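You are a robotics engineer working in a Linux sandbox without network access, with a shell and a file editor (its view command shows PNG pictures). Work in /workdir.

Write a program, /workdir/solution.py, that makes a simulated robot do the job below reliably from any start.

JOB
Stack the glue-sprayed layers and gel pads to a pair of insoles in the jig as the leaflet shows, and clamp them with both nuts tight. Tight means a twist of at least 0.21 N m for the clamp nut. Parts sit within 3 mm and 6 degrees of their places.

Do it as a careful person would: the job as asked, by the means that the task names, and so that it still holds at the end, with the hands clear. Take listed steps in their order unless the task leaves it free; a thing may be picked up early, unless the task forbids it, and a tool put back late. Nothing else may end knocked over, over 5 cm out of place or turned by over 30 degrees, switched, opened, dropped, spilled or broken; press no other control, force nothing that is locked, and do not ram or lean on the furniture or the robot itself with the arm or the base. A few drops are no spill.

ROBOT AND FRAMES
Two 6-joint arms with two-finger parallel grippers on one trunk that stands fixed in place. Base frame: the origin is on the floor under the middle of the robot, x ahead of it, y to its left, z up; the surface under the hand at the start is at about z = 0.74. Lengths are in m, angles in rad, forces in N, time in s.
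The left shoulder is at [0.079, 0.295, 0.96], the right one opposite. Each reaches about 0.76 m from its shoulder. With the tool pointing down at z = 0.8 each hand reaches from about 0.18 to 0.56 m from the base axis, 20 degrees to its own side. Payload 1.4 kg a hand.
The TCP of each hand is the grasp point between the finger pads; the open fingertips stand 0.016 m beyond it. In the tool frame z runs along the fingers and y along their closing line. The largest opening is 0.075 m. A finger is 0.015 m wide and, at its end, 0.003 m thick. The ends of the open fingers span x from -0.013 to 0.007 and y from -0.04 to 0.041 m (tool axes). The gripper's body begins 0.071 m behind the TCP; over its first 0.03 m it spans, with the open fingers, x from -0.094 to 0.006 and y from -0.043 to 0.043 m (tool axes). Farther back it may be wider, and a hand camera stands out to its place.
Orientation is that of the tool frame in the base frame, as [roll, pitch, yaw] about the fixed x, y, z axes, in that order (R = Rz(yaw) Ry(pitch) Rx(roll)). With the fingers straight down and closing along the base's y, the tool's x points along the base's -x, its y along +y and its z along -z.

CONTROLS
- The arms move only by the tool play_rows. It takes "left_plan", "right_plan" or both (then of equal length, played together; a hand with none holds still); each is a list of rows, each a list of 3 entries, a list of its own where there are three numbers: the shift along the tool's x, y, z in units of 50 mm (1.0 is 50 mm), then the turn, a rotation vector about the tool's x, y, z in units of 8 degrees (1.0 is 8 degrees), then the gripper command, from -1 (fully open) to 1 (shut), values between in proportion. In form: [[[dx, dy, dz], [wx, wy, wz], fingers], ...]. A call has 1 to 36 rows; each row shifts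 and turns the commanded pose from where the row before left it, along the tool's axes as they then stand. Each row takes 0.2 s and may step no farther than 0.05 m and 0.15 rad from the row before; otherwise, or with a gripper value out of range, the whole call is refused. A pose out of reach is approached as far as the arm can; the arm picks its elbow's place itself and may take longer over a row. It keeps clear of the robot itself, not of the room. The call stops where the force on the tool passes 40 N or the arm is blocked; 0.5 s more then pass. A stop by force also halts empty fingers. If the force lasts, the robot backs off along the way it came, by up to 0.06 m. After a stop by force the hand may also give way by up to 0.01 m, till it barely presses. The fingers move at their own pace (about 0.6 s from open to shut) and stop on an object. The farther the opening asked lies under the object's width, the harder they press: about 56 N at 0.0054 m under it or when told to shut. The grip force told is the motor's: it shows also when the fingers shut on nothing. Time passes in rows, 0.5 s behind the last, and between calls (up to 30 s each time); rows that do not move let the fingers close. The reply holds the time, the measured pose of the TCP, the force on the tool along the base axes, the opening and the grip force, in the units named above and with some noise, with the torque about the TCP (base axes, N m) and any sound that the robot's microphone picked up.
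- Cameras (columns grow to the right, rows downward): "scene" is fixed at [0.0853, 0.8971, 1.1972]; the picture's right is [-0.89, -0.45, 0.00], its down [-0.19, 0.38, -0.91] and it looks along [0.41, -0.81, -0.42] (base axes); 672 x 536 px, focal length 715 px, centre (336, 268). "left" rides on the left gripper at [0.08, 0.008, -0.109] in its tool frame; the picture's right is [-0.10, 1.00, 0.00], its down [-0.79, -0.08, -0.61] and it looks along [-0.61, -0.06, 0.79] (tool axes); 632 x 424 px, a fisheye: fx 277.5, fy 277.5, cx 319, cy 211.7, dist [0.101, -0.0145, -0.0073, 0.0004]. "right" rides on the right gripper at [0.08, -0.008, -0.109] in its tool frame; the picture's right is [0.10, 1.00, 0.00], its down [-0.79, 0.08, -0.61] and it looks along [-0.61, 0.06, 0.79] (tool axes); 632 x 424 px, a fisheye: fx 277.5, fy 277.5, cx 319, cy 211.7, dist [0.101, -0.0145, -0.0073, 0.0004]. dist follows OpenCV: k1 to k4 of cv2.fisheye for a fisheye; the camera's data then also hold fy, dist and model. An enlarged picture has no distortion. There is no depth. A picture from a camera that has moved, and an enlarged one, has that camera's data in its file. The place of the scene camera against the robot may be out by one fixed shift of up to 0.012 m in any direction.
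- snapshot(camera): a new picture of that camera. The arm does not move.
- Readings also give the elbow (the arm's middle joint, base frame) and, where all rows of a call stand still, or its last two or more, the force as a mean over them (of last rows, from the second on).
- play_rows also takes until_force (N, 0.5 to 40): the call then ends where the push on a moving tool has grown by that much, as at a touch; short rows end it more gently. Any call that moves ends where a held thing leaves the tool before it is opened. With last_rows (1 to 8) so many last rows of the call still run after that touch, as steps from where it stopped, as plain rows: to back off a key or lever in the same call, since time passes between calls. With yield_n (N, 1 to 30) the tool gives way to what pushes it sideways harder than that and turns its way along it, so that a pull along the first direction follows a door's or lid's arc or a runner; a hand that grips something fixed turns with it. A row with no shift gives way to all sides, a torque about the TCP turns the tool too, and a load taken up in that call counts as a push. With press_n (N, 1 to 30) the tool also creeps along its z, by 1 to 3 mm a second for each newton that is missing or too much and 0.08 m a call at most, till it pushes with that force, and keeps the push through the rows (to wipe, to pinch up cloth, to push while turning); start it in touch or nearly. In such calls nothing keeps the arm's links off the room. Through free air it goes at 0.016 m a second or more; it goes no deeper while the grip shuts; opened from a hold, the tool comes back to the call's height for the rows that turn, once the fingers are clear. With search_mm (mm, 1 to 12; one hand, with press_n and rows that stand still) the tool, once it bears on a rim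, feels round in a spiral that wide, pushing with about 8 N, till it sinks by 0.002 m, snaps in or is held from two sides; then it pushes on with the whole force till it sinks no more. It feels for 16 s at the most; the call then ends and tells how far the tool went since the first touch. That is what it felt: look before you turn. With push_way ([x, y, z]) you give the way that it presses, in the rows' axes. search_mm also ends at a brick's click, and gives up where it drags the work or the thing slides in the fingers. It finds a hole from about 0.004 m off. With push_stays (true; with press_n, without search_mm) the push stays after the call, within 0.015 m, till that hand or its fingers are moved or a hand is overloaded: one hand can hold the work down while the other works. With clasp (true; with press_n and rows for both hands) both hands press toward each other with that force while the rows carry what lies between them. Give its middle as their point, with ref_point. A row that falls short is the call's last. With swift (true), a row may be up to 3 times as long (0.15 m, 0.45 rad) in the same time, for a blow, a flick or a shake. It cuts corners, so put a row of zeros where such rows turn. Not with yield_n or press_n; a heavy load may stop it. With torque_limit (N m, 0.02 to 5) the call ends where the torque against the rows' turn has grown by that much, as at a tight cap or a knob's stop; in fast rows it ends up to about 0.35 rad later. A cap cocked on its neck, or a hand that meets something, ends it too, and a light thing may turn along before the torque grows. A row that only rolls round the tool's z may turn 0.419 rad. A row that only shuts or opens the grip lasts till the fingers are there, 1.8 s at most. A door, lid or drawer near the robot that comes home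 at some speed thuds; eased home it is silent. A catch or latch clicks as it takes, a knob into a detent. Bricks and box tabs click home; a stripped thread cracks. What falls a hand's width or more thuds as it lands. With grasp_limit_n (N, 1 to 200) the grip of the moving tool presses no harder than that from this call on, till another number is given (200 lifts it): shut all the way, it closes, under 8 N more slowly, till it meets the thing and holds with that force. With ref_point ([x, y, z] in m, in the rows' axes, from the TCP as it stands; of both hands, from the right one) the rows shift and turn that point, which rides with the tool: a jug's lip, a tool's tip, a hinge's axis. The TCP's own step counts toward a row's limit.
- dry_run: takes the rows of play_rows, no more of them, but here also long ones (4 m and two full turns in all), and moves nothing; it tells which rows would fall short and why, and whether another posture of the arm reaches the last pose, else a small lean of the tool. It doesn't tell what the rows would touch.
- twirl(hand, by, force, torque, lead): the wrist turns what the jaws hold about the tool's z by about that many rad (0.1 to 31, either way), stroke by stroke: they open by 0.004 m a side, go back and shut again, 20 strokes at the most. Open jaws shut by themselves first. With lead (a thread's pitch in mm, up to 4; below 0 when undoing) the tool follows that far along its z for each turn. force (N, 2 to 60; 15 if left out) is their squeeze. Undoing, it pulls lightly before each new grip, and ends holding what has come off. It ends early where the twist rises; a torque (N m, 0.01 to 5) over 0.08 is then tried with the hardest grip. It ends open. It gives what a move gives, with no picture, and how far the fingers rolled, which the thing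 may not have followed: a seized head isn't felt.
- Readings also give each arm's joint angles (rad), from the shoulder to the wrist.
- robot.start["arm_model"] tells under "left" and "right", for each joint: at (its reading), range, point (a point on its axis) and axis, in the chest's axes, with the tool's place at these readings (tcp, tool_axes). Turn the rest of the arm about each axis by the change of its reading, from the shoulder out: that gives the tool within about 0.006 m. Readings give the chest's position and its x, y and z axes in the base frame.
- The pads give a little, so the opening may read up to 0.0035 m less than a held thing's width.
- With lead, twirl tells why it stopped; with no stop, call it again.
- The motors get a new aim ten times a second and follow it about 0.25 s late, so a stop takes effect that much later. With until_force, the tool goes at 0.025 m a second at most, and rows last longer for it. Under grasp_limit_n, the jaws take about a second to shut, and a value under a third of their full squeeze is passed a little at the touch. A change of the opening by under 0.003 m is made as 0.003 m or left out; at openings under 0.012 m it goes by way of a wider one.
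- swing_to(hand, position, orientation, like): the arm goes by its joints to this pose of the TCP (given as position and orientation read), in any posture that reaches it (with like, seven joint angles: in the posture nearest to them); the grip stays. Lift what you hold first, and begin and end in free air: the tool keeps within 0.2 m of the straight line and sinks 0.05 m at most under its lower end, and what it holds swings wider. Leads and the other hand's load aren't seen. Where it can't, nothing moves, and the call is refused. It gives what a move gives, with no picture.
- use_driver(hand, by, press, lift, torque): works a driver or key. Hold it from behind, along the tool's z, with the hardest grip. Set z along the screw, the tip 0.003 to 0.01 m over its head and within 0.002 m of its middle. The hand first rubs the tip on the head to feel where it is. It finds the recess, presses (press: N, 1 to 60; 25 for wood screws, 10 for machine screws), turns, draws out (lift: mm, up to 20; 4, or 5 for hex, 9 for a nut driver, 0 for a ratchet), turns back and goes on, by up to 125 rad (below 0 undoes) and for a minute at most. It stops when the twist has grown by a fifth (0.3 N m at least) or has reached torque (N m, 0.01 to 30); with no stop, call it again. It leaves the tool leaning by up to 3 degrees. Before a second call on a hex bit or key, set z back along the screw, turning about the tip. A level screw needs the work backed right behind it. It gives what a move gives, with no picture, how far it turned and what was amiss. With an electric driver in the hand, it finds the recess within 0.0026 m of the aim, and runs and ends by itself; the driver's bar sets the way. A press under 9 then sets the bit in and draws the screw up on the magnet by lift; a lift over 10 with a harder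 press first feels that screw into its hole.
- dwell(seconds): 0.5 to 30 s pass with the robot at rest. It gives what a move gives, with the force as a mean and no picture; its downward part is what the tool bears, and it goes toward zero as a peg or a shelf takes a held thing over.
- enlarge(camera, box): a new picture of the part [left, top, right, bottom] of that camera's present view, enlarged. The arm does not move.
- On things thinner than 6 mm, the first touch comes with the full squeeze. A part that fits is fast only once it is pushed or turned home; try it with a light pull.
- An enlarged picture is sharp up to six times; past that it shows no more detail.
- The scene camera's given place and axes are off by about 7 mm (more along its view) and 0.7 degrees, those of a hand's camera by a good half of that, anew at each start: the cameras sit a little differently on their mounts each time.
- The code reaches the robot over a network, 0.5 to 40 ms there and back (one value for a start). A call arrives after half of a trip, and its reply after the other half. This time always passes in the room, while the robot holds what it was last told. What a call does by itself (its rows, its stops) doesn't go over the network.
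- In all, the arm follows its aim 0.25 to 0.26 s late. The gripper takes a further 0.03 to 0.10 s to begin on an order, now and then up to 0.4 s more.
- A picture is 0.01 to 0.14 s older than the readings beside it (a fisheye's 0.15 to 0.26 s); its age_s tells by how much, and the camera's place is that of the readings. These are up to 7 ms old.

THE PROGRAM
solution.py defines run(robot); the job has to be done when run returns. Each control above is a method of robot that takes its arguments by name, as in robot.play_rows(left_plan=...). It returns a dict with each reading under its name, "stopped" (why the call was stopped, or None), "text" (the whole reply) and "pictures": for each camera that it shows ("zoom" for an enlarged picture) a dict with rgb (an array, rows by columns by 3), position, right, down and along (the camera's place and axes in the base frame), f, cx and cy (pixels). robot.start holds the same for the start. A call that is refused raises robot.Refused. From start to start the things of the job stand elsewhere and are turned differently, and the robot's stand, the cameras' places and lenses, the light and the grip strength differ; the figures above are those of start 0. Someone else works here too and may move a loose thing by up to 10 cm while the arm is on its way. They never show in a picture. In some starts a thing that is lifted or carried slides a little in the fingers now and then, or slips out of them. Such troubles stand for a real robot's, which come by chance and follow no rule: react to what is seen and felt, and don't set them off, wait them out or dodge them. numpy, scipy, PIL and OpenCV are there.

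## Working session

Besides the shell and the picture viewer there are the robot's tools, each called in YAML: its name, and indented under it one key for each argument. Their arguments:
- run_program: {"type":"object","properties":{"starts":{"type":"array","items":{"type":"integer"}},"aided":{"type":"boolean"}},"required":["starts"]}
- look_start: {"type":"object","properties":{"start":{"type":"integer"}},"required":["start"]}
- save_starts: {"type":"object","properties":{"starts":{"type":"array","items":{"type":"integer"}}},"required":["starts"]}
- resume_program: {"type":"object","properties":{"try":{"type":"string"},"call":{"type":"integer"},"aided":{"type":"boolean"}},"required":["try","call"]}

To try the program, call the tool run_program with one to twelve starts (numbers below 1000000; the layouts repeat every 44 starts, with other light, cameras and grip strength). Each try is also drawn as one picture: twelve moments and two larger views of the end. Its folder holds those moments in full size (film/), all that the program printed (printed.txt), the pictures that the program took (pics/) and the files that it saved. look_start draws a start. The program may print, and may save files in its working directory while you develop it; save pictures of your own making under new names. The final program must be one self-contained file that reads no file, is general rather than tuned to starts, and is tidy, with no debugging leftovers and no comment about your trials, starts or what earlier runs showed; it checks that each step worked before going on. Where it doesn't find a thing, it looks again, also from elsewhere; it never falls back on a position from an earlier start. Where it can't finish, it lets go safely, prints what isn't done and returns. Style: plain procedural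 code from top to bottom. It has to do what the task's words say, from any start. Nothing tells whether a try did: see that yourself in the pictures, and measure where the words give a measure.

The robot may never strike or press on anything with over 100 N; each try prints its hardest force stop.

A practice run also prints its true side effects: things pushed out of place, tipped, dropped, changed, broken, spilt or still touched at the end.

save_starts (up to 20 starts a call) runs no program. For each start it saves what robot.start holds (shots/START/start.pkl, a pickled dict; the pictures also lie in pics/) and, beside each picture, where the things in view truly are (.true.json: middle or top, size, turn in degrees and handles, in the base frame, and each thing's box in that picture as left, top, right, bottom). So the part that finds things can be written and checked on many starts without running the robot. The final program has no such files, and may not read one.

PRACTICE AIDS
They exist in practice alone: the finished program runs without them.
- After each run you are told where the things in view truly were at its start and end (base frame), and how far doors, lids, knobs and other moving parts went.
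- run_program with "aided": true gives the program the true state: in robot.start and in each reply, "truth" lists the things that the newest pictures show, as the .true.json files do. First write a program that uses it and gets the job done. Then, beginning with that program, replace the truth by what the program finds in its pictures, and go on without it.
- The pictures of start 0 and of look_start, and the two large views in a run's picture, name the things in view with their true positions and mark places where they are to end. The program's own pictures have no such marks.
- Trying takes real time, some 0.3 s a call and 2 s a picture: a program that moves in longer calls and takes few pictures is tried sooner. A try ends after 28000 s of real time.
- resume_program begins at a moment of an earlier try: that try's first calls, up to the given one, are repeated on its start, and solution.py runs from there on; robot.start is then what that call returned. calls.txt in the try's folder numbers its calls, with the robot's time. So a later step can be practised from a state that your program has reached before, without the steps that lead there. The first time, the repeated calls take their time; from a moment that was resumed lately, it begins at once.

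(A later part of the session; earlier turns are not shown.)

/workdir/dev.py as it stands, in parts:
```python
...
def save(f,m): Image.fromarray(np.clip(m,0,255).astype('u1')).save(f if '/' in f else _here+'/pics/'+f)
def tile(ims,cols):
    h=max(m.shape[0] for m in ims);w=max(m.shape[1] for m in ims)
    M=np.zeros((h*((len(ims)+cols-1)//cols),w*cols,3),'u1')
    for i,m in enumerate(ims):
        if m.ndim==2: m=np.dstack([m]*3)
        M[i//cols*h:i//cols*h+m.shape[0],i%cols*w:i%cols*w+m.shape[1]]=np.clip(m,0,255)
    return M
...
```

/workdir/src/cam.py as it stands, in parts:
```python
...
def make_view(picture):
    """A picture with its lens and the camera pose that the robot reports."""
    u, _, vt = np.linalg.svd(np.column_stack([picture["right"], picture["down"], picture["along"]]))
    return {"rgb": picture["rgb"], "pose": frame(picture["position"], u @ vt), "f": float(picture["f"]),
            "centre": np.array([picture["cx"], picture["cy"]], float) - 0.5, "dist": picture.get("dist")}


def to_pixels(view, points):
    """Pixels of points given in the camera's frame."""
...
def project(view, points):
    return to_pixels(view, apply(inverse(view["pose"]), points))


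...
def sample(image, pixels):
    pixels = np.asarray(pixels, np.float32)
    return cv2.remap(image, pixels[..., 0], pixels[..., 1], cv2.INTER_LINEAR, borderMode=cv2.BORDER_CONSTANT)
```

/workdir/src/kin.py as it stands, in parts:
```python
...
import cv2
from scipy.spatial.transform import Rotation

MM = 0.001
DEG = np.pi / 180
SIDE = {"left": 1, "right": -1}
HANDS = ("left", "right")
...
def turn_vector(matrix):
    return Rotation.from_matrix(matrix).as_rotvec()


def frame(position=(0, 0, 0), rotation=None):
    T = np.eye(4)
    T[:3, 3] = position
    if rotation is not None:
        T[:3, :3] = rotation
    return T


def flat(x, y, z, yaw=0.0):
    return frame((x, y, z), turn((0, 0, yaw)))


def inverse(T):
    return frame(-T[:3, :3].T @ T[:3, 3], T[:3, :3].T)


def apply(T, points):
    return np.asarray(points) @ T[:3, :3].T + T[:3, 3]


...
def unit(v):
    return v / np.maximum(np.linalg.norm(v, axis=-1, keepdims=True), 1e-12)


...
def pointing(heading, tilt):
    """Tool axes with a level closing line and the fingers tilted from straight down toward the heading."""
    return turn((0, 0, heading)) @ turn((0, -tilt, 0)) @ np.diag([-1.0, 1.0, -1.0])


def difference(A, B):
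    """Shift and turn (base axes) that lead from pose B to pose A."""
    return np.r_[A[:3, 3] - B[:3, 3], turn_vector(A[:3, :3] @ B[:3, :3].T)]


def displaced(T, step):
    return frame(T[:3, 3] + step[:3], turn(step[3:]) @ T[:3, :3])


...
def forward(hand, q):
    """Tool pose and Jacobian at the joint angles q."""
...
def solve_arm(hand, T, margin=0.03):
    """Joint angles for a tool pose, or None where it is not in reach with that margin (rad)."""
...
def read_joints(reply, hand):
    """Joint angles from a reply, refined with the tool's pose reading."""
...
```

View /workdir/pics/a.png

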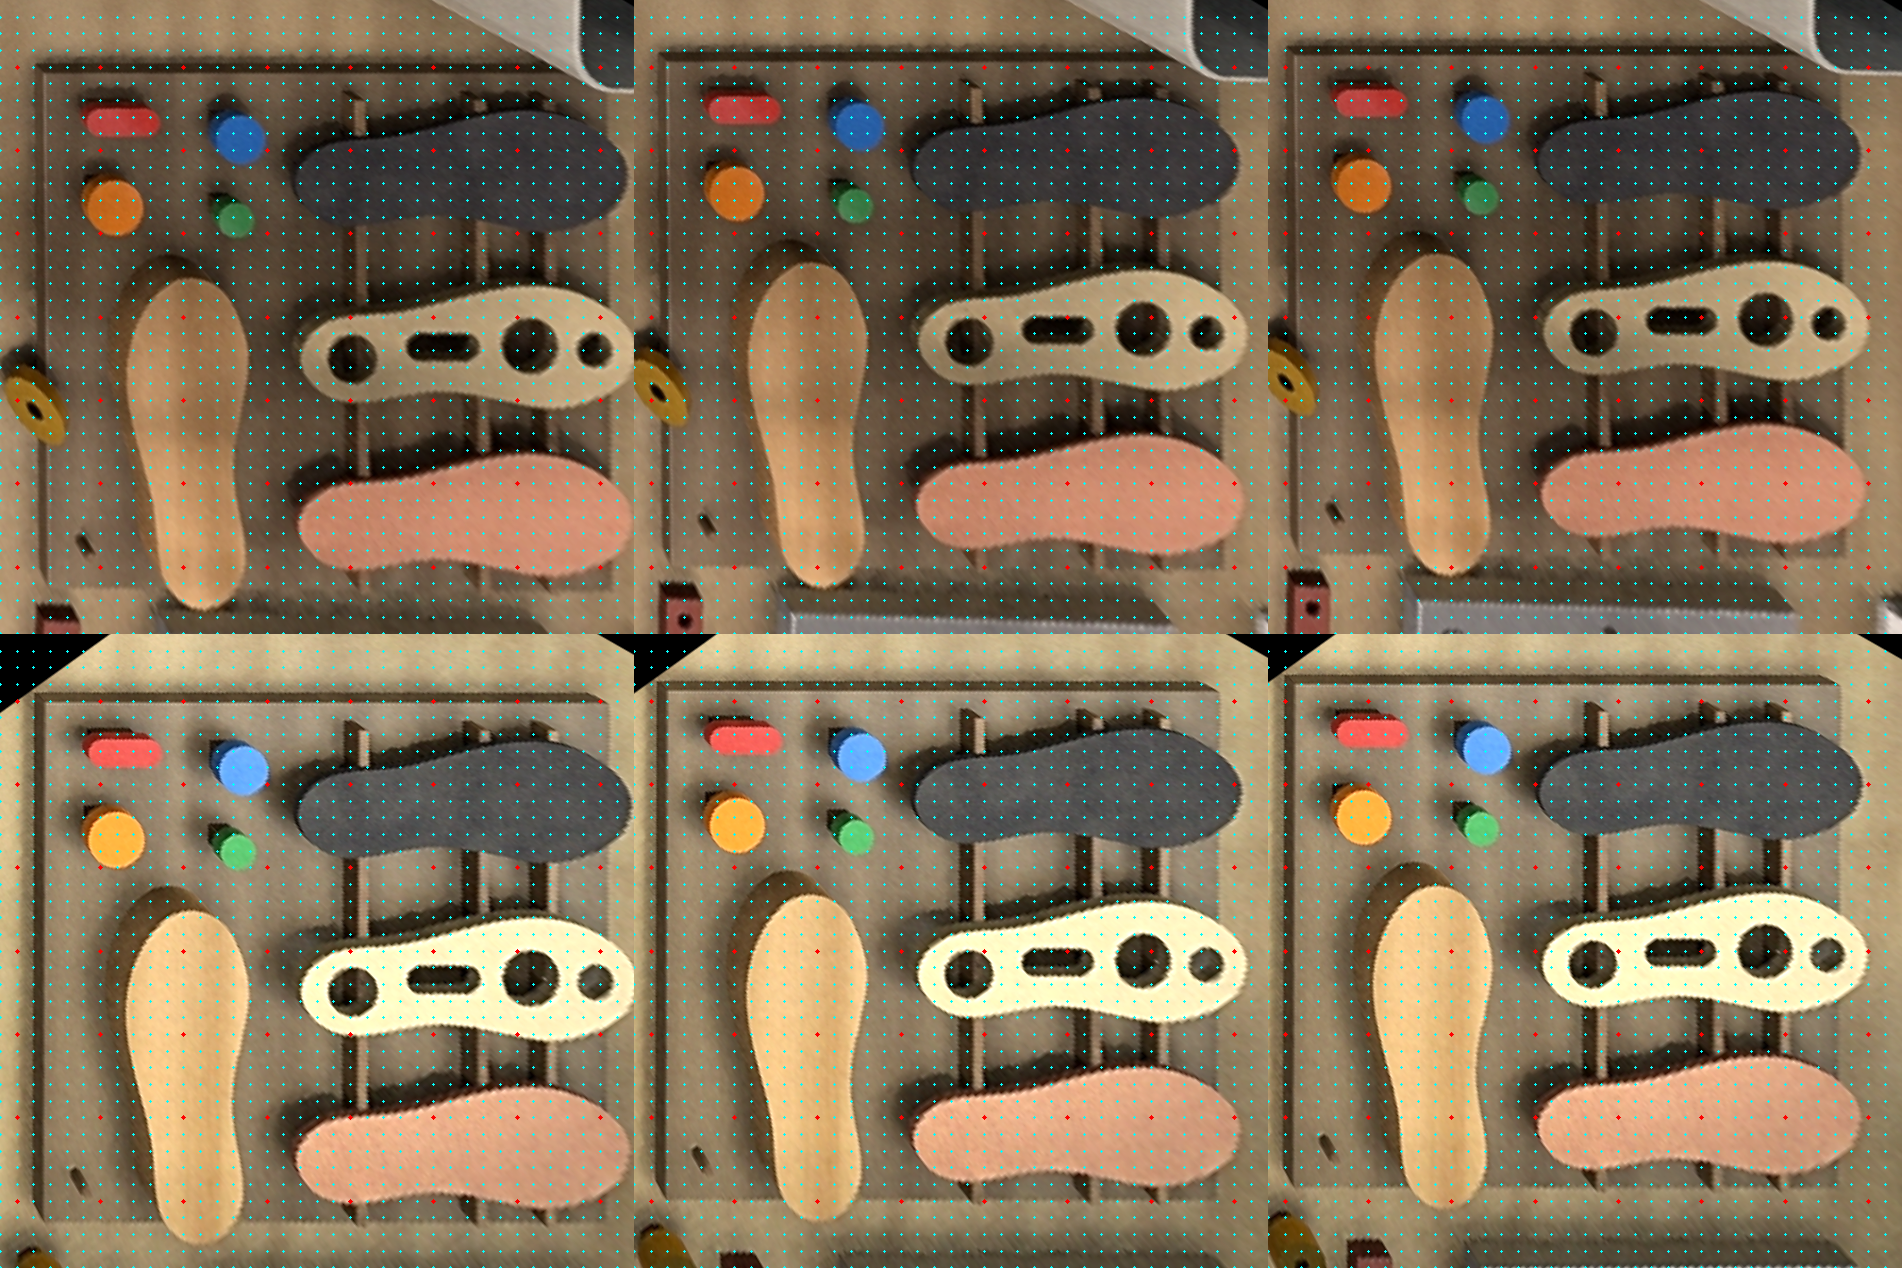

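```bash
cd /workdir; sed -i 's/^from scipy.spatial.transform import Rotation/from scipy.interpolate import CubicSpline\nfrom scipy.spatial.transform import Rotation/' src/kin.py
cat > src/shapes.py <<'E'


# ---------------------------------------------------------------- shapes of the kit (mm, for the left foot)

TABLE = 0.74
SOLE = np.array([(-96, -6), (-92, -19), (-80, -29), (-65, -32), (-37.5, -28), (-15, -25.5), (5, -27.5), (30, -32.5), (52.5, -35), (70, -31), (87.5, -22.5), (94, -14), (96, -1.5), (89, 16), (75, 27), (55, 33.5), (35, 35), (5, 30), (-20, 24.5), (-45, 19.5), (-70, 16.5), (-82.5, 12.5), (-92.5, 4.5)])
CUT_OUTS = {"heel": (-65, -8.5), "arch": (-12, -2.5), "ball": (38, -1), "toe": (76, -3)}
PAD_SIZE = {"heel": (28, 28), "arch": (42, 16), "ball": (32, 32), "toe": (20, 20)}
PAD_PLAY = 1.0
PAD_POSTS = {"heel": (-128.3, 119), "arch": (-196.3, 129), "ball": (-201.3, 79), "toe": (-131.3, 72)}
NEST = (0.5, 51.0)
PINS = np.array([(94, 69), (94, 27), (41, 90), (43, 13), (-92, 64), (-92, 28)])
STUD_Y, STUD_TOP, PLATE_TOP, PIN_TOP = 104.0, 63.5, 12.0, 32.0
TRAY_BOX = (-233, 104, -161, 150)
TRAY_TOP, RAIL_TOP, POST_TOP = 8.7, 16.7, 15.7
RAILS = (-51, 20, 60)
BAR_SIZE = (232, 22, 8)
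BAR_HOLE = 10.0
THICK = {"board": 3, "foam": 5, "cover": 3, "block": 14, "heel": 5, "arch": 5, "ball": 5, "toe": 5}


def oval(x, y, length, width):
    angle = np.linspace(0, 2 * np.pi, 48, endpoint=False) + np.pi / 48
    return np.column_stack([x + width / 2 * np.cos(angle) + np.sign(np.cos(angle)) * (length - width) / 2,
                            y + width / 2 * np.sin(angle)])


def box(x0, x1, y0, y1):
    return np.array([(x0, y0), (x1, y0), (x1, y1), (x0, y1)], float)


def mirrored(loop, side):
    return (np.asarray(loop, float) * [1, side])[::side]


def sole_loop():
    ring = np.vstack([SOLE, SOLE[:1]])
    way = np.r_[0, np.cumsum(np.linalg.norm(np.diff(ring, axis=0), axis=1))]
    return CubicSpline(way, ring, bc_type="periodic")(np.linspace(0, way[-1], 400, endpoint=False))


def walk(loop, step):
    """Evenly spaced points (m) of a closed loop (mm) and its directions there."""
    ring = np.vstack([loop, loop[:1]])
    way = np.r_[0, np.cumsum(np.linalg.norm(np.diff(ring, axis=0), axis=1))]
    count = max(int(way[-1] / step), 24)
    at = (np.arange(count) + 0.5) * way[-1] / count
    before, here, after = [np.column_stack([np.interp(at + d, way, ring[:, 0]), np.interp(at + d, way, ring[:, 1]),
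                                            0 * at]) for d in (-0.4, 0, 0.4)]
    return here * MM, unit(after - before)


def slab(loop, z0, z1, holes=(), step=3.0):
    """An upright prism: points of its rims, and a raster of its footprint for sight lines."""
    rims = [walk(loop, step)] + [walk(hole[::-1], step) for hole in holes]
    corner = loop.min(0) - 2
    filled = np.zeros(((loop.max(0) + 2 - corner) * 4).astype(int)[::-1], np.uint8)
    for k, ring in enumerate([loop, *holes]):
        cv2.fillPoly(filled, [np.round((ring - corner) * 4).astype(np.int32)], int(k == 0))
    return {"points": np.vstack([r[0] for r in rims]), "along": np.vstack([r[1] for r in rims]),
            "z": (z0 * MM, z1 * MM), "corner": corner * MM,
            "depth": cv2.distanceTransform(filled, cv2.DIST_L2, 5) * MM / 4}


def shape(slabs, rods=(), lines=()):
    """rods: (x, y, radius, z0, z1) of upright pins; lines: (loop, z) of printed outlines."""
    drawn = [(walk(loop, 3.0), z) for loop, z in lines]
    return {"slabs": slabs, "rods": np.reshape(rods, (-1, 5)) * MM,
            "lines": [(points + [0, 0, z * MM], along) for (points, along), z in drawn]}


def part_shape(kind, side):
    if kind in PAD_SIZE:
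        return shape([slab(oval(0, 0, *PAD_SIZE[kind]), 0, THICK[kind], step=1.5)])
    holes = [oval(*CUT_OUTS[pad], *np.add(PAD_SIZE[pad], 2 * PAD_PLAY)) for pad in PAD_SIZE] if kind == "foam" else []
    return shape([slab(mirrored(sole_loop(), side), 0, THICK[kind], [mirrored(hole, side) for hole in holes], 2.5)])


def tray_shape(side):
    rails = [slab(mirrored(box(x - 2.5, x + 2.5, -143, 137), side), TRAY_TOP, RAIL_TOP, step=10) for x in RAILS]
    return shape([slab(mirrored(box(*TRAY_BOX), side), 0, TRAY_TOP, step=8)] + rails)


def jig_shape():
    pins = [(x, y * side, 2.5, PLATE_TOP, PIN_TOP) for x, y in PINS for side in (1, -1)]
    studs = [(0, STUD_Y * side, 4, PLATE_TOP, STUD_TOP) for side in (1, -1)]
    lines = [(mirrored(sole_loop() + NEST, side), PLATE_TOP) for side in (1, -1)]
    return shape([slab(box(-115, 115, -118, 118), 0, PLATE_TOP, step=4)], pins + studs, lines)


def bar_shape():
    length, width, height = BAR_SIZE
    holes = [oval(STUD_Y * side, 0, BAR_HOLE, BAR_HOLE) for side in (1, -1)]
    return shape([slab(box(-length / 2, length / 2, -width / 2, width / 2), 0, height, holes, 2.5)])


def tray_place(kind, side):
    """Where a part belongs on its tray, in the tray's frame."""
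    if kind in PAD_POSTS:
        x, y = PAD_POSTS[kind]
        return flat(x * MM, y * side * MM, POST_TOP * MM)
    if kind == "block":
        return flat(-162.4 * MM, -55.4 * side * MM, TRAY_TOP * MM, side * np.pi / 2)
    return flat(0, {"board": -0.1, "foam": 0, "cover": 0.1}[kind] * side, RAIL_TOP * MM)
E
cat > src/edges.py <<'E'


# ---------------------------------------------------------------- model edges and what hides them

def model_edges(thing, eye):
    """Edge samples of a thing that face the eye, in its own frame.

    Rows hold the point, the edge's direction, the way (m along z) to the twin rim, and 1 for a printed line.
    """
    eye = apply(inverse(thing["pose"]), eye)
    rows = []

    def add(points, along, twin=0.0, printed=0.0):
        rows.append(np.column_stack([points, along, np.full(len(points), twin), np.full(len(points), printed)]))

    for part in thing["shape"]["slabs"]:
        points, along, (z0, z1) = part["points"], part["along"], part["z"]
        facing = np.cross(eye - points, along)[:, 2] > 0
        for z, other in ((z1, z0), (z0, z1)):
            add(points[facing] + [0, 0, z], along[facing], other - z)
            if (eye[2] - z) * (z - other) > 0:
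                add(points[~facing] + [0, 0, z], along[~facing])
    for x, y, radius, z0, z1 in thing["shape"]["rods"]:
        across = unit(np.array([y - eye[1], eye[0] - x, 0])) * radius
        axis = np.array([(x, y, z) for z in np.arange(z0 + 2 * MM, z1 - 4 * MM, 3 * MM)])
        add(np.vstack([axis + across, axis - across]), np.tile([0, 0, 1.0], (2 * len(axis), 1)))
    for points, along in thing["shape"]["lines"]:
        add(points, along, printed=1.0)
    return np.vstack(rows)


def depth_inside(part, xy):
    """How far (m) points lie within the footprint of a slab."""
    cell = np.round((xy - part["corner"]) * 4 / MM).astype(int)
    rows, columns = part["depth"].shape
    return part["depth"][np.clip(cell[..., 1], 0, rows - 1), np.clip(cell[..., 0], 0, columns - 1)]


def hidden(points, eye, things):
    """Which points lie behind one of the things, seen from the eye."""
    out = np.zeros(len(points), bool)
    for thing in things:
        back = inverse(thing["pose"])
        p = apply(back, points)
        way = apply(back, eye) - p
        rise = np.where(np.abs(way[:, 2]) < 1e-6, 1e-6, way[:, 2])
        start = 0.7 * MM / np.linalg.norm(way, axis=1)
        for part in thing["shape"]["slabs"]:
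            z0, z1 = part["z"]
            for z in np.linspace(z0, z1, 2 + int((z1 - z0) / (4 * MM))):
                t = (z - p[:, 2]) / rise
                k = np.flatnonzero((t > start) & (t < 1) & ~out)
                out[k] = depth_inside(part, p[k, :2] + t[k, None] * way[k, :2]) > 0.6 * MM
        for x, y, radius, z0, z1 in thing["shape"]["rods"]:
            to_rod = [x, y] - p[:, :2]
            t = np.sum(to_rod * way[:, :2], 1) / np.maximum(np.sum(way[:, :2] ** 2, 1), 1e-9)
            t = np.clip(t, 0, np.maximum((z1 - p[:, 2]) / rise, 0))
            near = np.linalg.norm(to_rod - t[:, None] * way[:, :2], axis=1) < radius + 0.7 * MM
            out |= near & (t > 0) & (np.linalg.norm(to_rod, axis=1) > radius + 0.1 * MM)
    return out


def in_sight(view, points, things):
    free = sample(view["free"], project(view, points)[None])[0] > 250
    free[free] = ~hidden(points[free], view["pose"][:3, 3], things)
    return free


def visible_edges(view, things, names):
    """The edge samples of the named things that the view can show."""
    edges = [model_edges(things[name], view["pose"][:3, 3]) for name in names]
    points = np.vstack([apply(things[name]["pose"], rows[:, :3]) for name, rows in zip(names, edges)])
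    seen = np.split(in_sight(view, points, things.values()), np.cumsum([len(rows) for rows in edges])[:-1])
    return {name: rows[keep] for name, rows, keep in zip(names, edges, seen)}


def blank_out(view, corners):
    """Marks the convex body with these corners (base frame) as hiding the view."""
    corners = apply(inverse(view["pose"]), corners)
    a, b = np.triu_indices(len(corners), 1)
    points = (corners[a] + np.linspace(0, 1, 7)[:, None, None] * (corners[b] - corners[a])).reshape(-1, 3)
    points = points[points[:, 2] > 0.1 * np.linalg.norm(points, axis=1)]
    if len(points) > 2:
        cv2.fillConvexPoly(view["free"], cv2.convexHull(np.round(to_pixels(view, points)).astype(np.int32)), 0)


# ---------------------------------------------------------------- matching edges

def prepare(view):
    """Adds the smoothed picture, its noise level and the mask of usable pixels."""
    view["smooth"] = cv2.GaussianBlur(view["rgb"].astype(np.float32), (0, 0), 0.8)
    rows, columns = view["rgb"].shape[:2]
    view["free"] = np.zeros((rows, columns), np.uint8)
    view["free"][4:-4, 4:-4] = 255
    if view["dist"] is not None:
        v, u = np.ogrid[:rows, :columns]
        view["free"][np.hypot(u - view["centre"][0], v - view["centre"][1]) > 1.12 * view["f"]] = 0
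    slope = np.linalg.norm(view["smooth"][::3, 1::3][:, :columns // 3] - view["smooth"][::3, ::3][:, :columns // 3], axis=2)
    view["noise"] = max(float(np.median(slope)), 0.4)
    return view


def edge_distances(view):
    """For eight edge directions, each pixel's distance to the nearest such edge."""
    if "distances" not in view:
        image = cv2.GaussianBlur(view["smooth"], (0, 0), 0.7)
        gain = 100 / (image.mean(2, keepdims=True) + 40)
        dx, dy = cv2.Sobel(image, cv2.CV_32F, 1, 0) * gain, cv2.Sobel(image, cv2.CV_32F, 0, 1) * gain
        edge = cv2.Canny(dx.astype(np.int16), dy.astype(np.int16), 12, 26, L2gradient=True) > 0
        edge &= view["free"] > 0
        normal = 0.5 * np.arctan2(2 * (dx * dy).sum(2), (dx * dx - dy * dy).sum(2))
        sector = (normal / np.pi * 8 + 4) % 8
        view["distances"] = np.array([
            cv2.distanceTransform((~(edge & (np.abs((sector - k + 4) % 8 - 4) < 1.0))).astype(np.uint8), cv2.DIST_L2, 3)
            for k in range(8)])
    return view["distances"]


def match_scores(view, points, along, motions, width):
    """How well edge samples (base frame) lie on the picture's edges after each of the rigid motions."""
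    T = (inverse(view["pose"]) @ motions).astype(np.float32)
    both = np.vstack([points, points + along * MM]).astype(np.float32)
    here, there = np.split(to_pixels(view, both @ T[:, :3, :3].transpose(0, 2, 1) + T[:, None, :3, 3]), 2, axis=1)
    sector = np.round(np.arctan2(*np.moveaxis(there - here, 2, 0)[::-1]) / np.pi * 8).astype(int) % 8
    rows, columns = view["free"].shape
    u = np.clip(np.round(here[..., 0]), 0, columns - 1).astype(int)
    v = np.clip(np.round(here[..., 1]), 0, rows - 1).astype(int)
    closeness = 1 / (1 + (edge_distances(view)[sector, v, u] / width) ** 2)
    return np.where(view["free"][v, u] > 0, closeness, 0.3).mean(1)


def motions_about(pivot, steps):
    """Rigid motions from steps (shift and turn in the axes of the pivot frame)."""
    M = np.tile(np.eye(4), (len(steps), 1, 1))
    M[:, :3, :3] = Rotation.from_rotvec(steps[:, 3:]).as_matrix()
    M[:, :3, 3] = steps[:, :3]
    return pivot @ M @ inverse(pivot)


def search(views, things, names, pivot, spread, tries=1200):
    """The common rigid motion of the named things, within the spread, that best fits the views."""
    random = np.random.default_rng(0)
    samples = []
    for view in views:
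        edges = visible_edges(view, things, names)
        points = np.vstack([apply(things[name]["pose"], rows[:, :3]) for name, rows in edges.items()])
        along = np.vstack([rows[:, 3:6] @ things[name]["pose"][:3, :3].T for name, rows in edges.items()])
        if len(points) >= 10:
            nearness = 1 / np.linalg.norm(points - view["pose"][:3, 3], axis=1)
            pick = random.choice(len(points), min(len(points), 260), replace=False, p=nearness / nearness.sum())
            samples.append((view, points[pick], along[pick]))
    if not samples:
        return np.eye(4), 0.0
    spread = np.asarray(spread, float)
    steps = np.vstack([np.zeros(6), random.uniform(-1, 1, (tries, 6)) * spread])
    scatter = 1.3 * tries ** (-1 / np.count_nonzero(spread))
    for width, keep in ((8, 40), (6, 25), (4, 15), (3, 8), (2, 5), (1.5, 3), (1.5, 1)):
        motions = motions_about(pivot, steps)
        scores = np.average([match_scores(*s, motions, width) for s in samples], 0, [len(s[1]) for s in samples])
        best = steps[np.argsort(-scores)[:keep]]
        noise = random.normal(size=(400, 6)) * random.uniform(0.2, 1, (400, 1))
        steps = np.vstack([best, best[np.arange(400) % keep] + noise * spread * scatter])
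        scatter *= 0.65
    return motions_about(pivot, best)[0], float(scores.max())


def find_edges(view, pixels, normals, printed, reach):
    """Offset (px) along each normal to the likeliest edge or printed line, and whether there is one."""
    steps = np.arange(-reach - 2, reach + 2.1, 0.5)
    line = pixels[:, None] + steps[:, None] * normals[:, None]
    sideways = normals[:, None, ::-1] * [1.2, -1.2]
    profile = sum(sample(view["smooth"], line + k * sideways) for k in (-1, 0, 1)) / 3
    slope = np.linalg.norm(profile[:, 4:-2] - profile[:, 2:-4], axis=2)
    grey = profile.sum(2)
    trough = (grey[:, 6:] + grey[:, :-6] - 2 * grey[:, 3:-3]) / 3
    strength = cv2.blur(np.where(printed[:, None], trough, slope), (2, 1), anchor=(0, 0))
    strength = cv2.blur(strength, (2, 1), anchor=(1, 0))
    before, here, after = strength[:, :-2], strength[:, 1:-1], strength[:, 2:]
    peak = (here > before) & (here >= after) & (here > 0.8 + 1.5 * view["noise"])
    score = np.where(peak, np.sqrt(np.abs(here)) / (1 + (steps[4:-4] / (0.6 * reach)) ** 2), 0)
    k = np.arange(len(pixels)), score.argmax(1)
    shift = 0.25 * (after[k] - before[k]) / np.maximum(2 * here[k] - before[k] - after[k], 1e-6)
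    return steps[4:-4][k[1]] + np.clip(shift, -0.5, 0.5), score[k] > 0


def measure(view, pose, rows, reach):
    """Matches edge samples of a thing at a pose.

    Returns their points, the gradient of the offset by a point's shift, the offsets (NaN: no edge) and their spread.
    """
    points = apply(pose, rows[:, :3])
    pixels = project(view, points)
    gradient = (project(view, points[:, None] + 1e-5 * np.eye(3)) - pixels[:, None]) / 1e-5
    normals = unit(np.einsum("nk,nkj->nj", rows[:, 3:6] @ pose[:3, :3].T, gradient))[:, ::-1] * [1, -1]
    gradient = np.einsum("nkj,nj->nk", gradient, normals)
    offset, found = find_edges(view, pixels, normals, rows[:, 7] > 0, reach)
    twin = gradient @ pose[:3, 2] * rows[:, 6]
    twin = np.where(np.abs(twin) < 3.5, twin, 0)
    return points, gradient, np.where(found, offset - twin / 2, np.nan), np.hypot(0.6, 0.6 * twin)
E
echo "kin cam shapes edges" > src/order.txt
cat > ba.py <<'E'
from dev import *
import dev
def truth_world(start):
    T=json.load(open(f'shots/{start}/pics/000_scene.true.json'))['things']
    th={'jig':dict(shape=jig_shape(),pose=flat(*T[0]['centre'][:2],TABLE,(T[0]['yaw']+90)*DEG))}
    for h,k in (('left',1),('right',9)):
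        s=SIDE[h];L=np.array([t['centre'] for t in T[k:k+3]])
        F=flat(*L.mean(0)[:2],TABLE,np.arctan2(*((L[2]-L[0])*s)[[1,0]])-np.pi/2)
        th[h+' tray']=dict(shape=tray_shape(s),pose=F)
        for kind in THICK: th[h+' '+kind]=dict(shape=part_shape(kind,s),pose=F@tray_place(kind,s))
    return th
def mask_fingers(v,tool,w=0.075,m=0.005):
    for s in (1,-1):
        secs=[(0.016+m,-0.005,0.004,0.003),(-0.02,-0.03,0.006,0.014),(-0.045,-0.055,0.006,0.025),(-0.068,-0.094,0.006,0.037)]
        for a,b in zip(secs,secs[1:]):
            blank_out(v,apply(tool,[(x,s*y,z) for z,x0,x1,t in (a,b) for x in (x0-m,x1+m) for y in (w/2-m,w/2+t+m)]))
    blank_out(v,apply(tool,[(x,y,z) for x in (-0.1,0.01) for y in (-0.07,0.07) for z in (-0.06,-0.2)]))
def draw(v,things,names=None,scale=1):
    m=cv2.resize(np.clip(v['rgb']*1.3,0,255).astype('u1'),None,fx=scale,fy=scale,interpolation=cv2.INTER_CUBIC)
    fr=cv2.resize(v['free'],None,fx=scale,fy=scale,interpolation=cv2.INTER_NEAREST);m[fr==0,2]=np.clip(m[fr==0,2].astype(int)+50,0,255)
    for n,rows in visible_edges(v,things,names or list(things)).items():
        if not len(rows): continue
        P,g,o,s=measure(v,things[n]['pose'],rows,3)
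        for p,oo,ss in zip(project(v,P),o,s):
            x,y=np.round((p+0.5)*scale-0.5).astype(int)
            m[y:y+1+(scale>1),x:x+1+(scale>1)]=(0,255,0) if abs(oo)<2*ss else (255,0,0)
    return m
def fitcam(vs,things):
    for reach in (8,5,3,3):
        A=[];b=[]
        c=vs[0]['pose'][:3,3]
        for v in vs:
            for n,rows in visible_edges(v,things,list(things)).items():
                if not len(rows): continue
                P,g,o,s=measure(v,things[n]['pose'],rows,reach);k=~np.isnan(o)
                A.append((-np.hstack([g,np.cross(P-c,g)])/s[:,None])[k]);b.append((o/s)[k])
        A=np.vstack(A);b=np.concatenate(b);x=np.zeros(6)
        for it in range(10):
            w=1/(1+((b-A@x)/max(1,reach*0.7**it))**2)**2
            x=np.linalg.solve(A.T@(A*w[:,None]),A.T@(w*b))
        T=displaced(vs[0]['pose'],x)
        for v in vs: v['pose']=T
    return np.mean(np.abs(b-A@x)<2)
if __name__=='__main__':
    things=truth_world(4)
    log,pics=pickle.load(open('runs/006_start4/log.pkl','rb'))
    ims=[];out=[]
    for h,q,a,b,qc in pics:
        tool=forward(h,q)[0]
        v=prepare(make_view(a));z=prepare(make_view(b));mask_fingers(v,tool);mask_fingers(z,tool)
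        T0=v['pose'];t=time.time()
        for sp in (1,0.3):
            M,sc=search([v],things,list(things),frame(v['pose'][:3,3]),np.array([.012,.012,.012,.1,.1,.08])*sp,3000)
            v['pose']=inverse(M)@v['pose']
        t1=time.time();fr=fitcam([v],things);t2=time.time();z['pose']=v['pose']
        d=difference(v['pose']@inverse(T0)@tool,tool)
        print(h,q,'%.2f %.2f'%(sc,fr),np.round(d[:3]*1000,1),np.round(d[3:]/DEG,2),'%.1f %.1f'%(t1-t,t2-t1))
        ims.append(draw(v,things));out.append((h,q,qc,T0,v,z))
    print(inverse(tool)@T0)
    save('a.png',tile(ims[:12],3))
    for o in out:
        o[4].pop('distances')
    pickle.dump(out,open('/tmp/views4.pkl','wb'))
E
python3 ba.py
```

```text
left [-0.446  0.938 -0.743 -0.219  0.01  -1.082] 0.74 0.91 [-3.1 12.4 -2.7] [-1.31  2.4   5.07] 0.8 0.1
left [-0.696  0.802 -0.308 -0.459  0.006  0.66 ] 0.78 0.92 [0.3 9.2 2. ] [-0.9   3.84 -0.66] 0.8 0.2
left [-0.564  0.801 -0.224 -0.766  0.122  0.561] 0.77 0.88 [-17.1   0.1  -1.7] [-1.69  5.75  1.84] 0.8 0.2
left [-0.522  0.863 -0.35  -0.883  0.192  0.491] 0.75 0.83 [-10.7   1.8  -3. ] [-2.27  3.85  0.71] 0.8 0.1
left [ 0.019  0.845 -0.48  -0.344  0.022  0.002] 0.76 0.88 [ 0.1 -9.  -3. ] [-2.59  0.56  2.34] 0.8 0.2
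left [-0.047  0.937 -0.656 -0.297  0.008  1.405] 0.73 0.91 [0.9 3.2 3.4] [-3.16  1.69 -1.03] 0.9 0.1
left [ 0.049  0.93  -0.573 -0.325  0.011 -1.41 ] 0.77 0.90 [-7.2  2.1 -2.4] [-2.68  1.92  5.05] 0.9 0.1
left [ 0.174  0.552  0.054 -0.578  0.01  -0.217] 0.77 0.93 [-2.  -3.7  1.6] [-3.75  2.09 -1.13] 0.8 0.1
left [ 0.027  0.698  0.    -1.117  0.003 -0.03 ] 0.75 0.82 [-8.8  0.3 -3.6] [-3.17  2.39  0.87] 0.9 0.1
left [-0.286  0.406  0.267 -0.681 -0.003  0.271] 0.76 0.93 [ 4.   2.  -0.5] [-2.82  1.65  1.96] 0.9 0.2
left [-0.585  0.286  0.084 -0.353 -0.005  0.569] 0.77 0.96 [0.7 1.2 1.7] [-1.88  2.78  1.8 ] 0.9 0.2
right [ 0.488  1.015 -0.884 -0.149  0.005  1.063] 0.84 0.95 [-3.2 -6.6 -4.2] [-1.49  1.42 -0.9 ] 0.8 0.1
right [ 0.728  0.87  -0.423 -0.411  0.009 -0.688] 0.74 0.90 [ 4.6 -9.2 -2.3] [-1.17  2.02  5.18] 0.8 0.1
right [ 0.6    0.859 -0.306 -0.728 -0.129 -0.602] 0.76 0.85 [-18.7   8.   -2.6] [-1.06  4.91  0.22] 0.8 0.1
right [ 0.558  0.907 -0.431 -0.845 -0.21  -0.525] 0.72 0.82 [-11.2   4.4  -0.7] [-0.48  3.05  0.58] 0.7 0.2
right [ 0.021  0.84  -0.473 -0.344 -0.017 -0.042] 0.80 0.87 [  4.2  19.8 -10. ] [-0.53  0.38  0.11] 0.8 0.1
right [ 0.087  0.94  -0.665 -0.293 -0.007 -1.446] 0.74 0.92 [ 3.1 -0.4 -0.1] [0.47 1.25 4.71] 0.8 0.1
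right [-0.009  0.935 -0.581 -0.323 -0.007  1.381] 0.73 0.90 [-8.2  2.2 -3.1] [-0.01  1.84 -2.79] 0.8 0.1
right [-0.121  0.546  0.066 -0.583 -0.007  0.168] 0.76 0.92 [ 1.6  6.1 -1.6] [1.09 2.31 5.65] 0.7 0.2
right [ 0.019  0.697  0.003 -1.11  -0.005 -0.003] 0.72 0.80 [-18.4  -1.9  -2.3] [-0.17  4.52 -0.19] 0.8 0.1
right [ 0.341  0.432  0.234 -0.672  0.    -0.322] 0.78 0.92 [15.7 -1.8 -7. ] [ 0.41 -0.26  0.11] 0.8 0.1
right [ 0.632  0.332  0.029 -0.351  0.005 -0.613] 0.81 0.96 [ 10.4  -5.4 -13.1] [-0.55  1.42  0.62] 0.8 0.1
[[ 0.098 -0.788 -0.608  0.081]
 [ 0.995  0.076  0.062 -0.008]
 [-0.003 -0.611  0.791 -0.11 ]
 [ 0.     0.     0.     1.   ]]
```

View /workdir/pics/a.png

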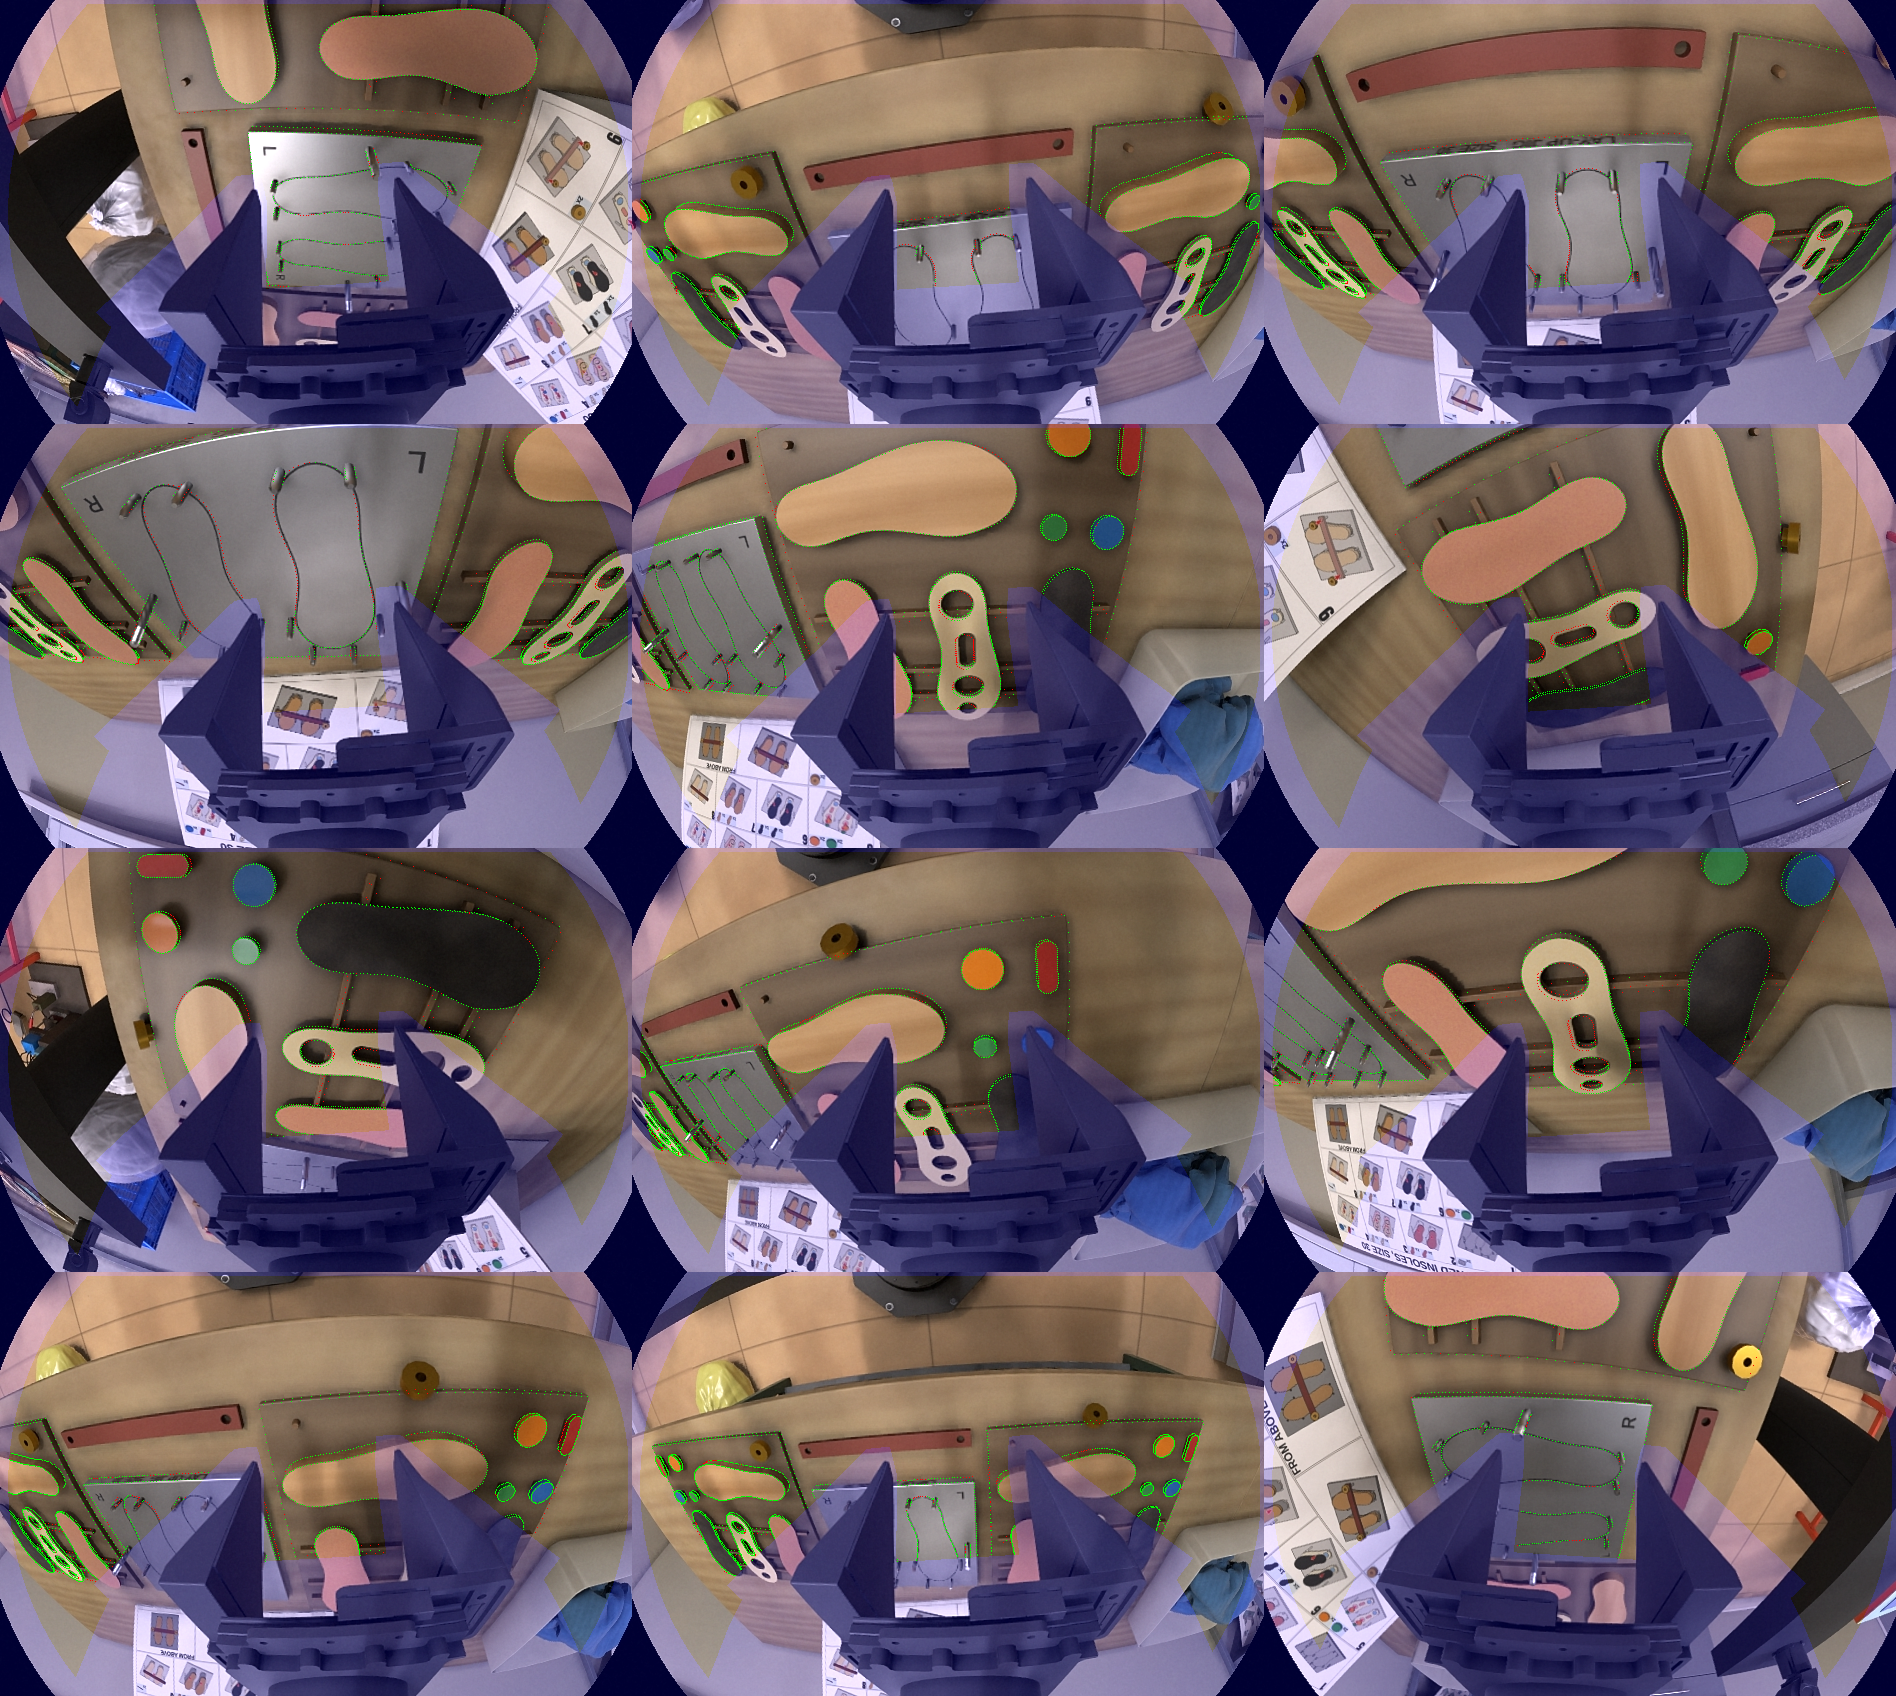

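```bash
cd /workdir; cat > /tmp/base.py <<'E'
import pickle,time
np.set_printoptions(precision=4,suppress=True,linewidth=170)
CMD={}
def rows_to(h,q1,g=-1,step=0.03):
    q0=CMD[h]
    n=1
    while True:
        Ts=[forward(h,q0+(q1-q0)*k/n)[0] for k in range(n+1)]
        D=[inverse(a)@b for a,b in zip(Ts,Ts[1:])]
        if max(np.linalg.norm(d[:3,3]) for d in D)<step and max(np.linalg.norm(turn_vector(d[:3,:3])) for d in D)<0.14: break
        n+=1
    CMD[h]=q1
    return [[(d[:3,3]/0.05).tolist(),(turn_vector(d[:3,:3])/(8*DEG)).tolist(),g] for d in D]
def begin(robot):
    home={}
    for h in HANDS:
        T=frame((0.3,0.33*SIDE[h],0.95),pointing(0,0))
        r=robot.swing_to(hand=h,position=T[:3,3].tolist(),orientation=Rotation.from_matrix(T[:3,:3]).as_euler('xyz').tolist())
        home[h]=CMD[h]=solve_arm(h,T)
    return home
E
cat > /tmp/t.py <<'E'
def run(robot):
    pics=[]
    home=begin(robot)
    def go(h,q,g=-1): return robot.play_rows(**{h+'_plan':rows_to(h,q,g)})
    def snap(h,tag,zoom=None):
        time.sleep(0.7)
        r=robot.snapshot(camera=h)
        a=r['pictures'][h]
        b=robot.enlarge(camera=h,box=zoom)['pictures']['zoom'] if zoom else None
        if not pics: print(r.keys())
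        r=robot.dwell(seconds=0.5)
        pics.append((h,read_joints(r,h),a,b,CMD[h],tag,r[h+'_gripper_width']))
    h='left'
    q0=solve_arm(h,frame((0.46,0.28,0.86),pointing(0,0.0)))
    go(h,q0)
    for j in range(6):
        for s in (1,0.5,0,-0.5,-1,-0.5,0,0.5):
            go(h,q0+np.eye(6)[j]*s*[.05,.07,.07,.1,.1,.15][j]); snap(h,('play',j,s))
    for h in HANDS:
      s=SIDE[h]
      for P,hd,tl in [((0.44,0.0,0.88),0,10),((0.5,0.04,0.86),-60,10),((0.5,0.12,0.88),-90,0),((0.36,0.0,0.85),0,0),((0.45,0.045,0.82),0,15),((0.52,0.045,0.82),0,25),((0.57,0.045,0.83),-50,30),((0.48,0.3,0.88),0,0),((0.54,0.22,0.86),80,0),((0.53,0.36,0.86),-80,0),((0.4,0.36,0.86),0,0),((0.54,0.3,0.81),0,25),((0.59,0.3,0.83),0,28),((0.42,0.4,0.8),0,15),((0.35,0.19,0.86),0,0),((0.35,0.19,0.81),0,0),((0.3,0.1,0.95),0,0)]:
        P=(P[0],0.01+s*P[1],P[2])
        q=solve_arm(h,frame(P,pointing(s*hd*DEG,tl*DEG)))
        if q is None: print('no',h,P); continue
        r=go(h,q); snap(h,('tour',),[176,10,456,290])
      go(h,solve_arm(h,frame((0.5,0.03*s,0.83),pointing(0,0.4))))
      for g in (-1,-0.5,0,0.5,1):
        robot.play_rows(**{h+'_plan':[[[0,0,0],[0,0,0],g]]*3}); snap(h,('finger',g),[220,130,420,330])
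      go(h,home[h])
    pickle.dump(pics,open('log.pkl','wb'))
E
cat src/kin.py /tmp/base.py /tmp/t.py > solution.py
```

```text
(no output)
```

run_program:
  starts: [4,10]

```text
start 4: the program ran to its end; ended at 292 s after 323 calls; force stops 0; side effects: none; picture: runs/007_start4/film.png
truly, at the start (base frame, m): lay-up jig middle [0.545, 0.01, 0.772], turned -90.0 degrees; left-foot fibre board middle [0.59, 0.214, 0.758], turned -88.0 degrees; left-foot cut-out foam layer middle [0.587, 0.314, 0.759], turned -88.0 degrees; left-foot top cover middle [0.584, 0.414, 0.758], turned -88.0 degrees; left-foot press block middle [0.426, 0.253, 0.756], turned 2.0 degrees; heel gel pad middle [0.455, 0.428, 0.758], turned -88.0 degrees; arch gel pad middle [0.386, 0.436, 0.758], turned -88.0 degrees; ball gel pad middle [0.383, 0.386, 0.758], turned -88.0 degrees; toe gel pad middle [0.453, 0.381, 0.758], turned -88.0 degrees; right-foot fibre board middle [0.568, -0.206, 0.758], turned -94.0 degrees; right-foot cut-out foam layer middle [0.562, -0.305, 0.759], turned -94.0 degrees; right-foot top cover middle [0.556, -0.405, 0.758], turned -94.0 degrees; right-foot press block middle [0.403, -0.24, 0.756], turned 176.0 degrees; heel gel pad middle [0.426, -0.416, 0.758], turned -94.0 degrees; arch gel pad middle [0.358, -0.422, 0.758], turned -94.0 degrees; ball gel pad middle [0.356, -0.372, 0.758], turned -94.0 degrees
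truly, at the end (base frame, m): lay-up jig middle [0.545, 0.01, 0.772], turned -90.0 degrees; left-foot fibre board middle [0.59, 0.214, 0.758], turned -88.0 degrees; left-foot cut-out foam layer middle [0.587, 0.314, 0.759], turned -88.0 degrees; left-foot top cover middle [0.584, 0.414, 0.758], turned -88.0 degrees; left-foot press block middle [0.426, 0.253, 0.756], turned 2.0 degrees; heel gel pad middle [0.455, 0.428, 0.758], turned -88.0 degrees; arch gel pad middle [0.386, 0.436, 0.758], turned -88.0 degrees; ball gel pad middle [0.383, 0.386, 0.758], turned -88.0 degrees; toe gel pad middle [0.453, 0.381, 0.758], turned -88.0 degrees; right-foot fibre board middle [0.568, -0.206, 0.758], turned -94.0 degrees; right-foot cut-out foam layer middle [0.562, -0.305, 0.759], turned -94.0 degrees; right-foot top cover middle [0.556, -0.405, 0.758], turned -94.0 degrees; right-foot press block middle [0.403, -0.24, 0.756], turned 176.0 degrees; heel gel pad middle [0.426, -0.416, 0.758], turned -94.0 degrees; arch gel pad middle [0.358, -0.422, 0.758], turned -94.0 degrees; ball gel pad middle [0.356, -0.372, 0.758], turned -94.0 degrees
dict_keys(['stopped', 'text', 'taken', 'pictures'])
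no right (0.5, -0.03, 0.86)

start 10: the program ran to its end; ended at 292 s after 323 calls; force stops 0; side effects: none; picture: runs/007_start10/film.png
truly, at the start (base frame, m): lay-up jig middle [0.545, 0.01, 0.772], turned -90.0 degrees; left-foot fibre board middle [0.572, 0.211, 0.758], turned -90.0 degrees; left-foot cut-out foam layer middle [0.571, 0.311, 0.759], turned -90.0 degrees; left-foot top cover middle [0.57, 0.411, 0.758], turned -90.0 degrees; left-foot press block middle [0.409, 0.254, 0.756], turned 0.0 degrees; heel gel pad middle [0.442, 0.429, 0.758], turned -90.0 degrees; arch gel pad middle [0.374, 0.439, 0.758], turned -90.0 degrees; ball gel pad middle [0.369, 0.389, 0.758], turned -90.0 degrees; toe gel pad middle [0.439, 0.382, 0.758], turned -90.0 degrees; right-foot fibre board middle [0.571, -0.191, 0.758], turned -90.0 degrees; right-foot cut-out foam layer middle [0.571, -0.291, 0.759], turned -90.0 degrees; right-foot top cover middle [0.571, -0.391, 0.758], turned -90.0 degrees; right-foot press block middle [0.409, -0.236, 0.756], turned 180.0 degrees; heel gel pad middle [0.443, -0.41, 0.758], turned -90.0 degrees; arch gel pad middle [0.375, -0.42, 0.758], turned -90.0 degrees; ball gel pad middle [0.37, -0.37, 0.758], turned -90.0 degrees
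truly, at the end (base frame, m): lay-up jig middle [0.545, 0.01, 0.772], turned -90.0 degrees; left-foot fibre board middle [0.572, 0.211, 0.758], turned -90.0 degrees; left-foot cut-out foam layer middle [0.571, 0.311, 0.759], turned -90.0 degrees; left-foot top cover middle [0.57, 0.411, 0.758], turned -90.0 degrees; left-foot press block middle [0.409, 0.254, 0.756], turned 0.0 degrees; heel gel pad middle [0.442, 0.429, 0.758], turned -90.0 degrees; arch gel pad middle [0.374, 0.439, 0.758], turned -90.0 degrees; ball gel pad middle [0.369, 0.389, 0.758], turned -90.0 degrees; toe gel pad middle [0.439, 0.382, 0.758], turned -90.0 degrees; right-foot fibre board middle [0.571, -0.191, 0.758], turned -90.0 degrees; right-foot cut-out foam layer middle [0.571, -0.291, 0.759], turned -90.0 degrees; right-foot top cover middle [0.571, -0.391, 0.758], turned -90.0 degrees; right-foot press block middle [0.409, -0.236, 0.756], turned 180.0 degrees; heel gel pad middle [0.443, -0.41, 0.758], turned -90.0 degrees; arch gel pad middle [0.375, -0.42, 0.758], turned -90.0 degrees; ball gel pad middle [0.37, -0.37, 0.758], turned -90.0 degrees
dict_keys(['stopped', 'text', 'taken', 'pictures'])
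no right (0.5, -0.03, 0.86)
```

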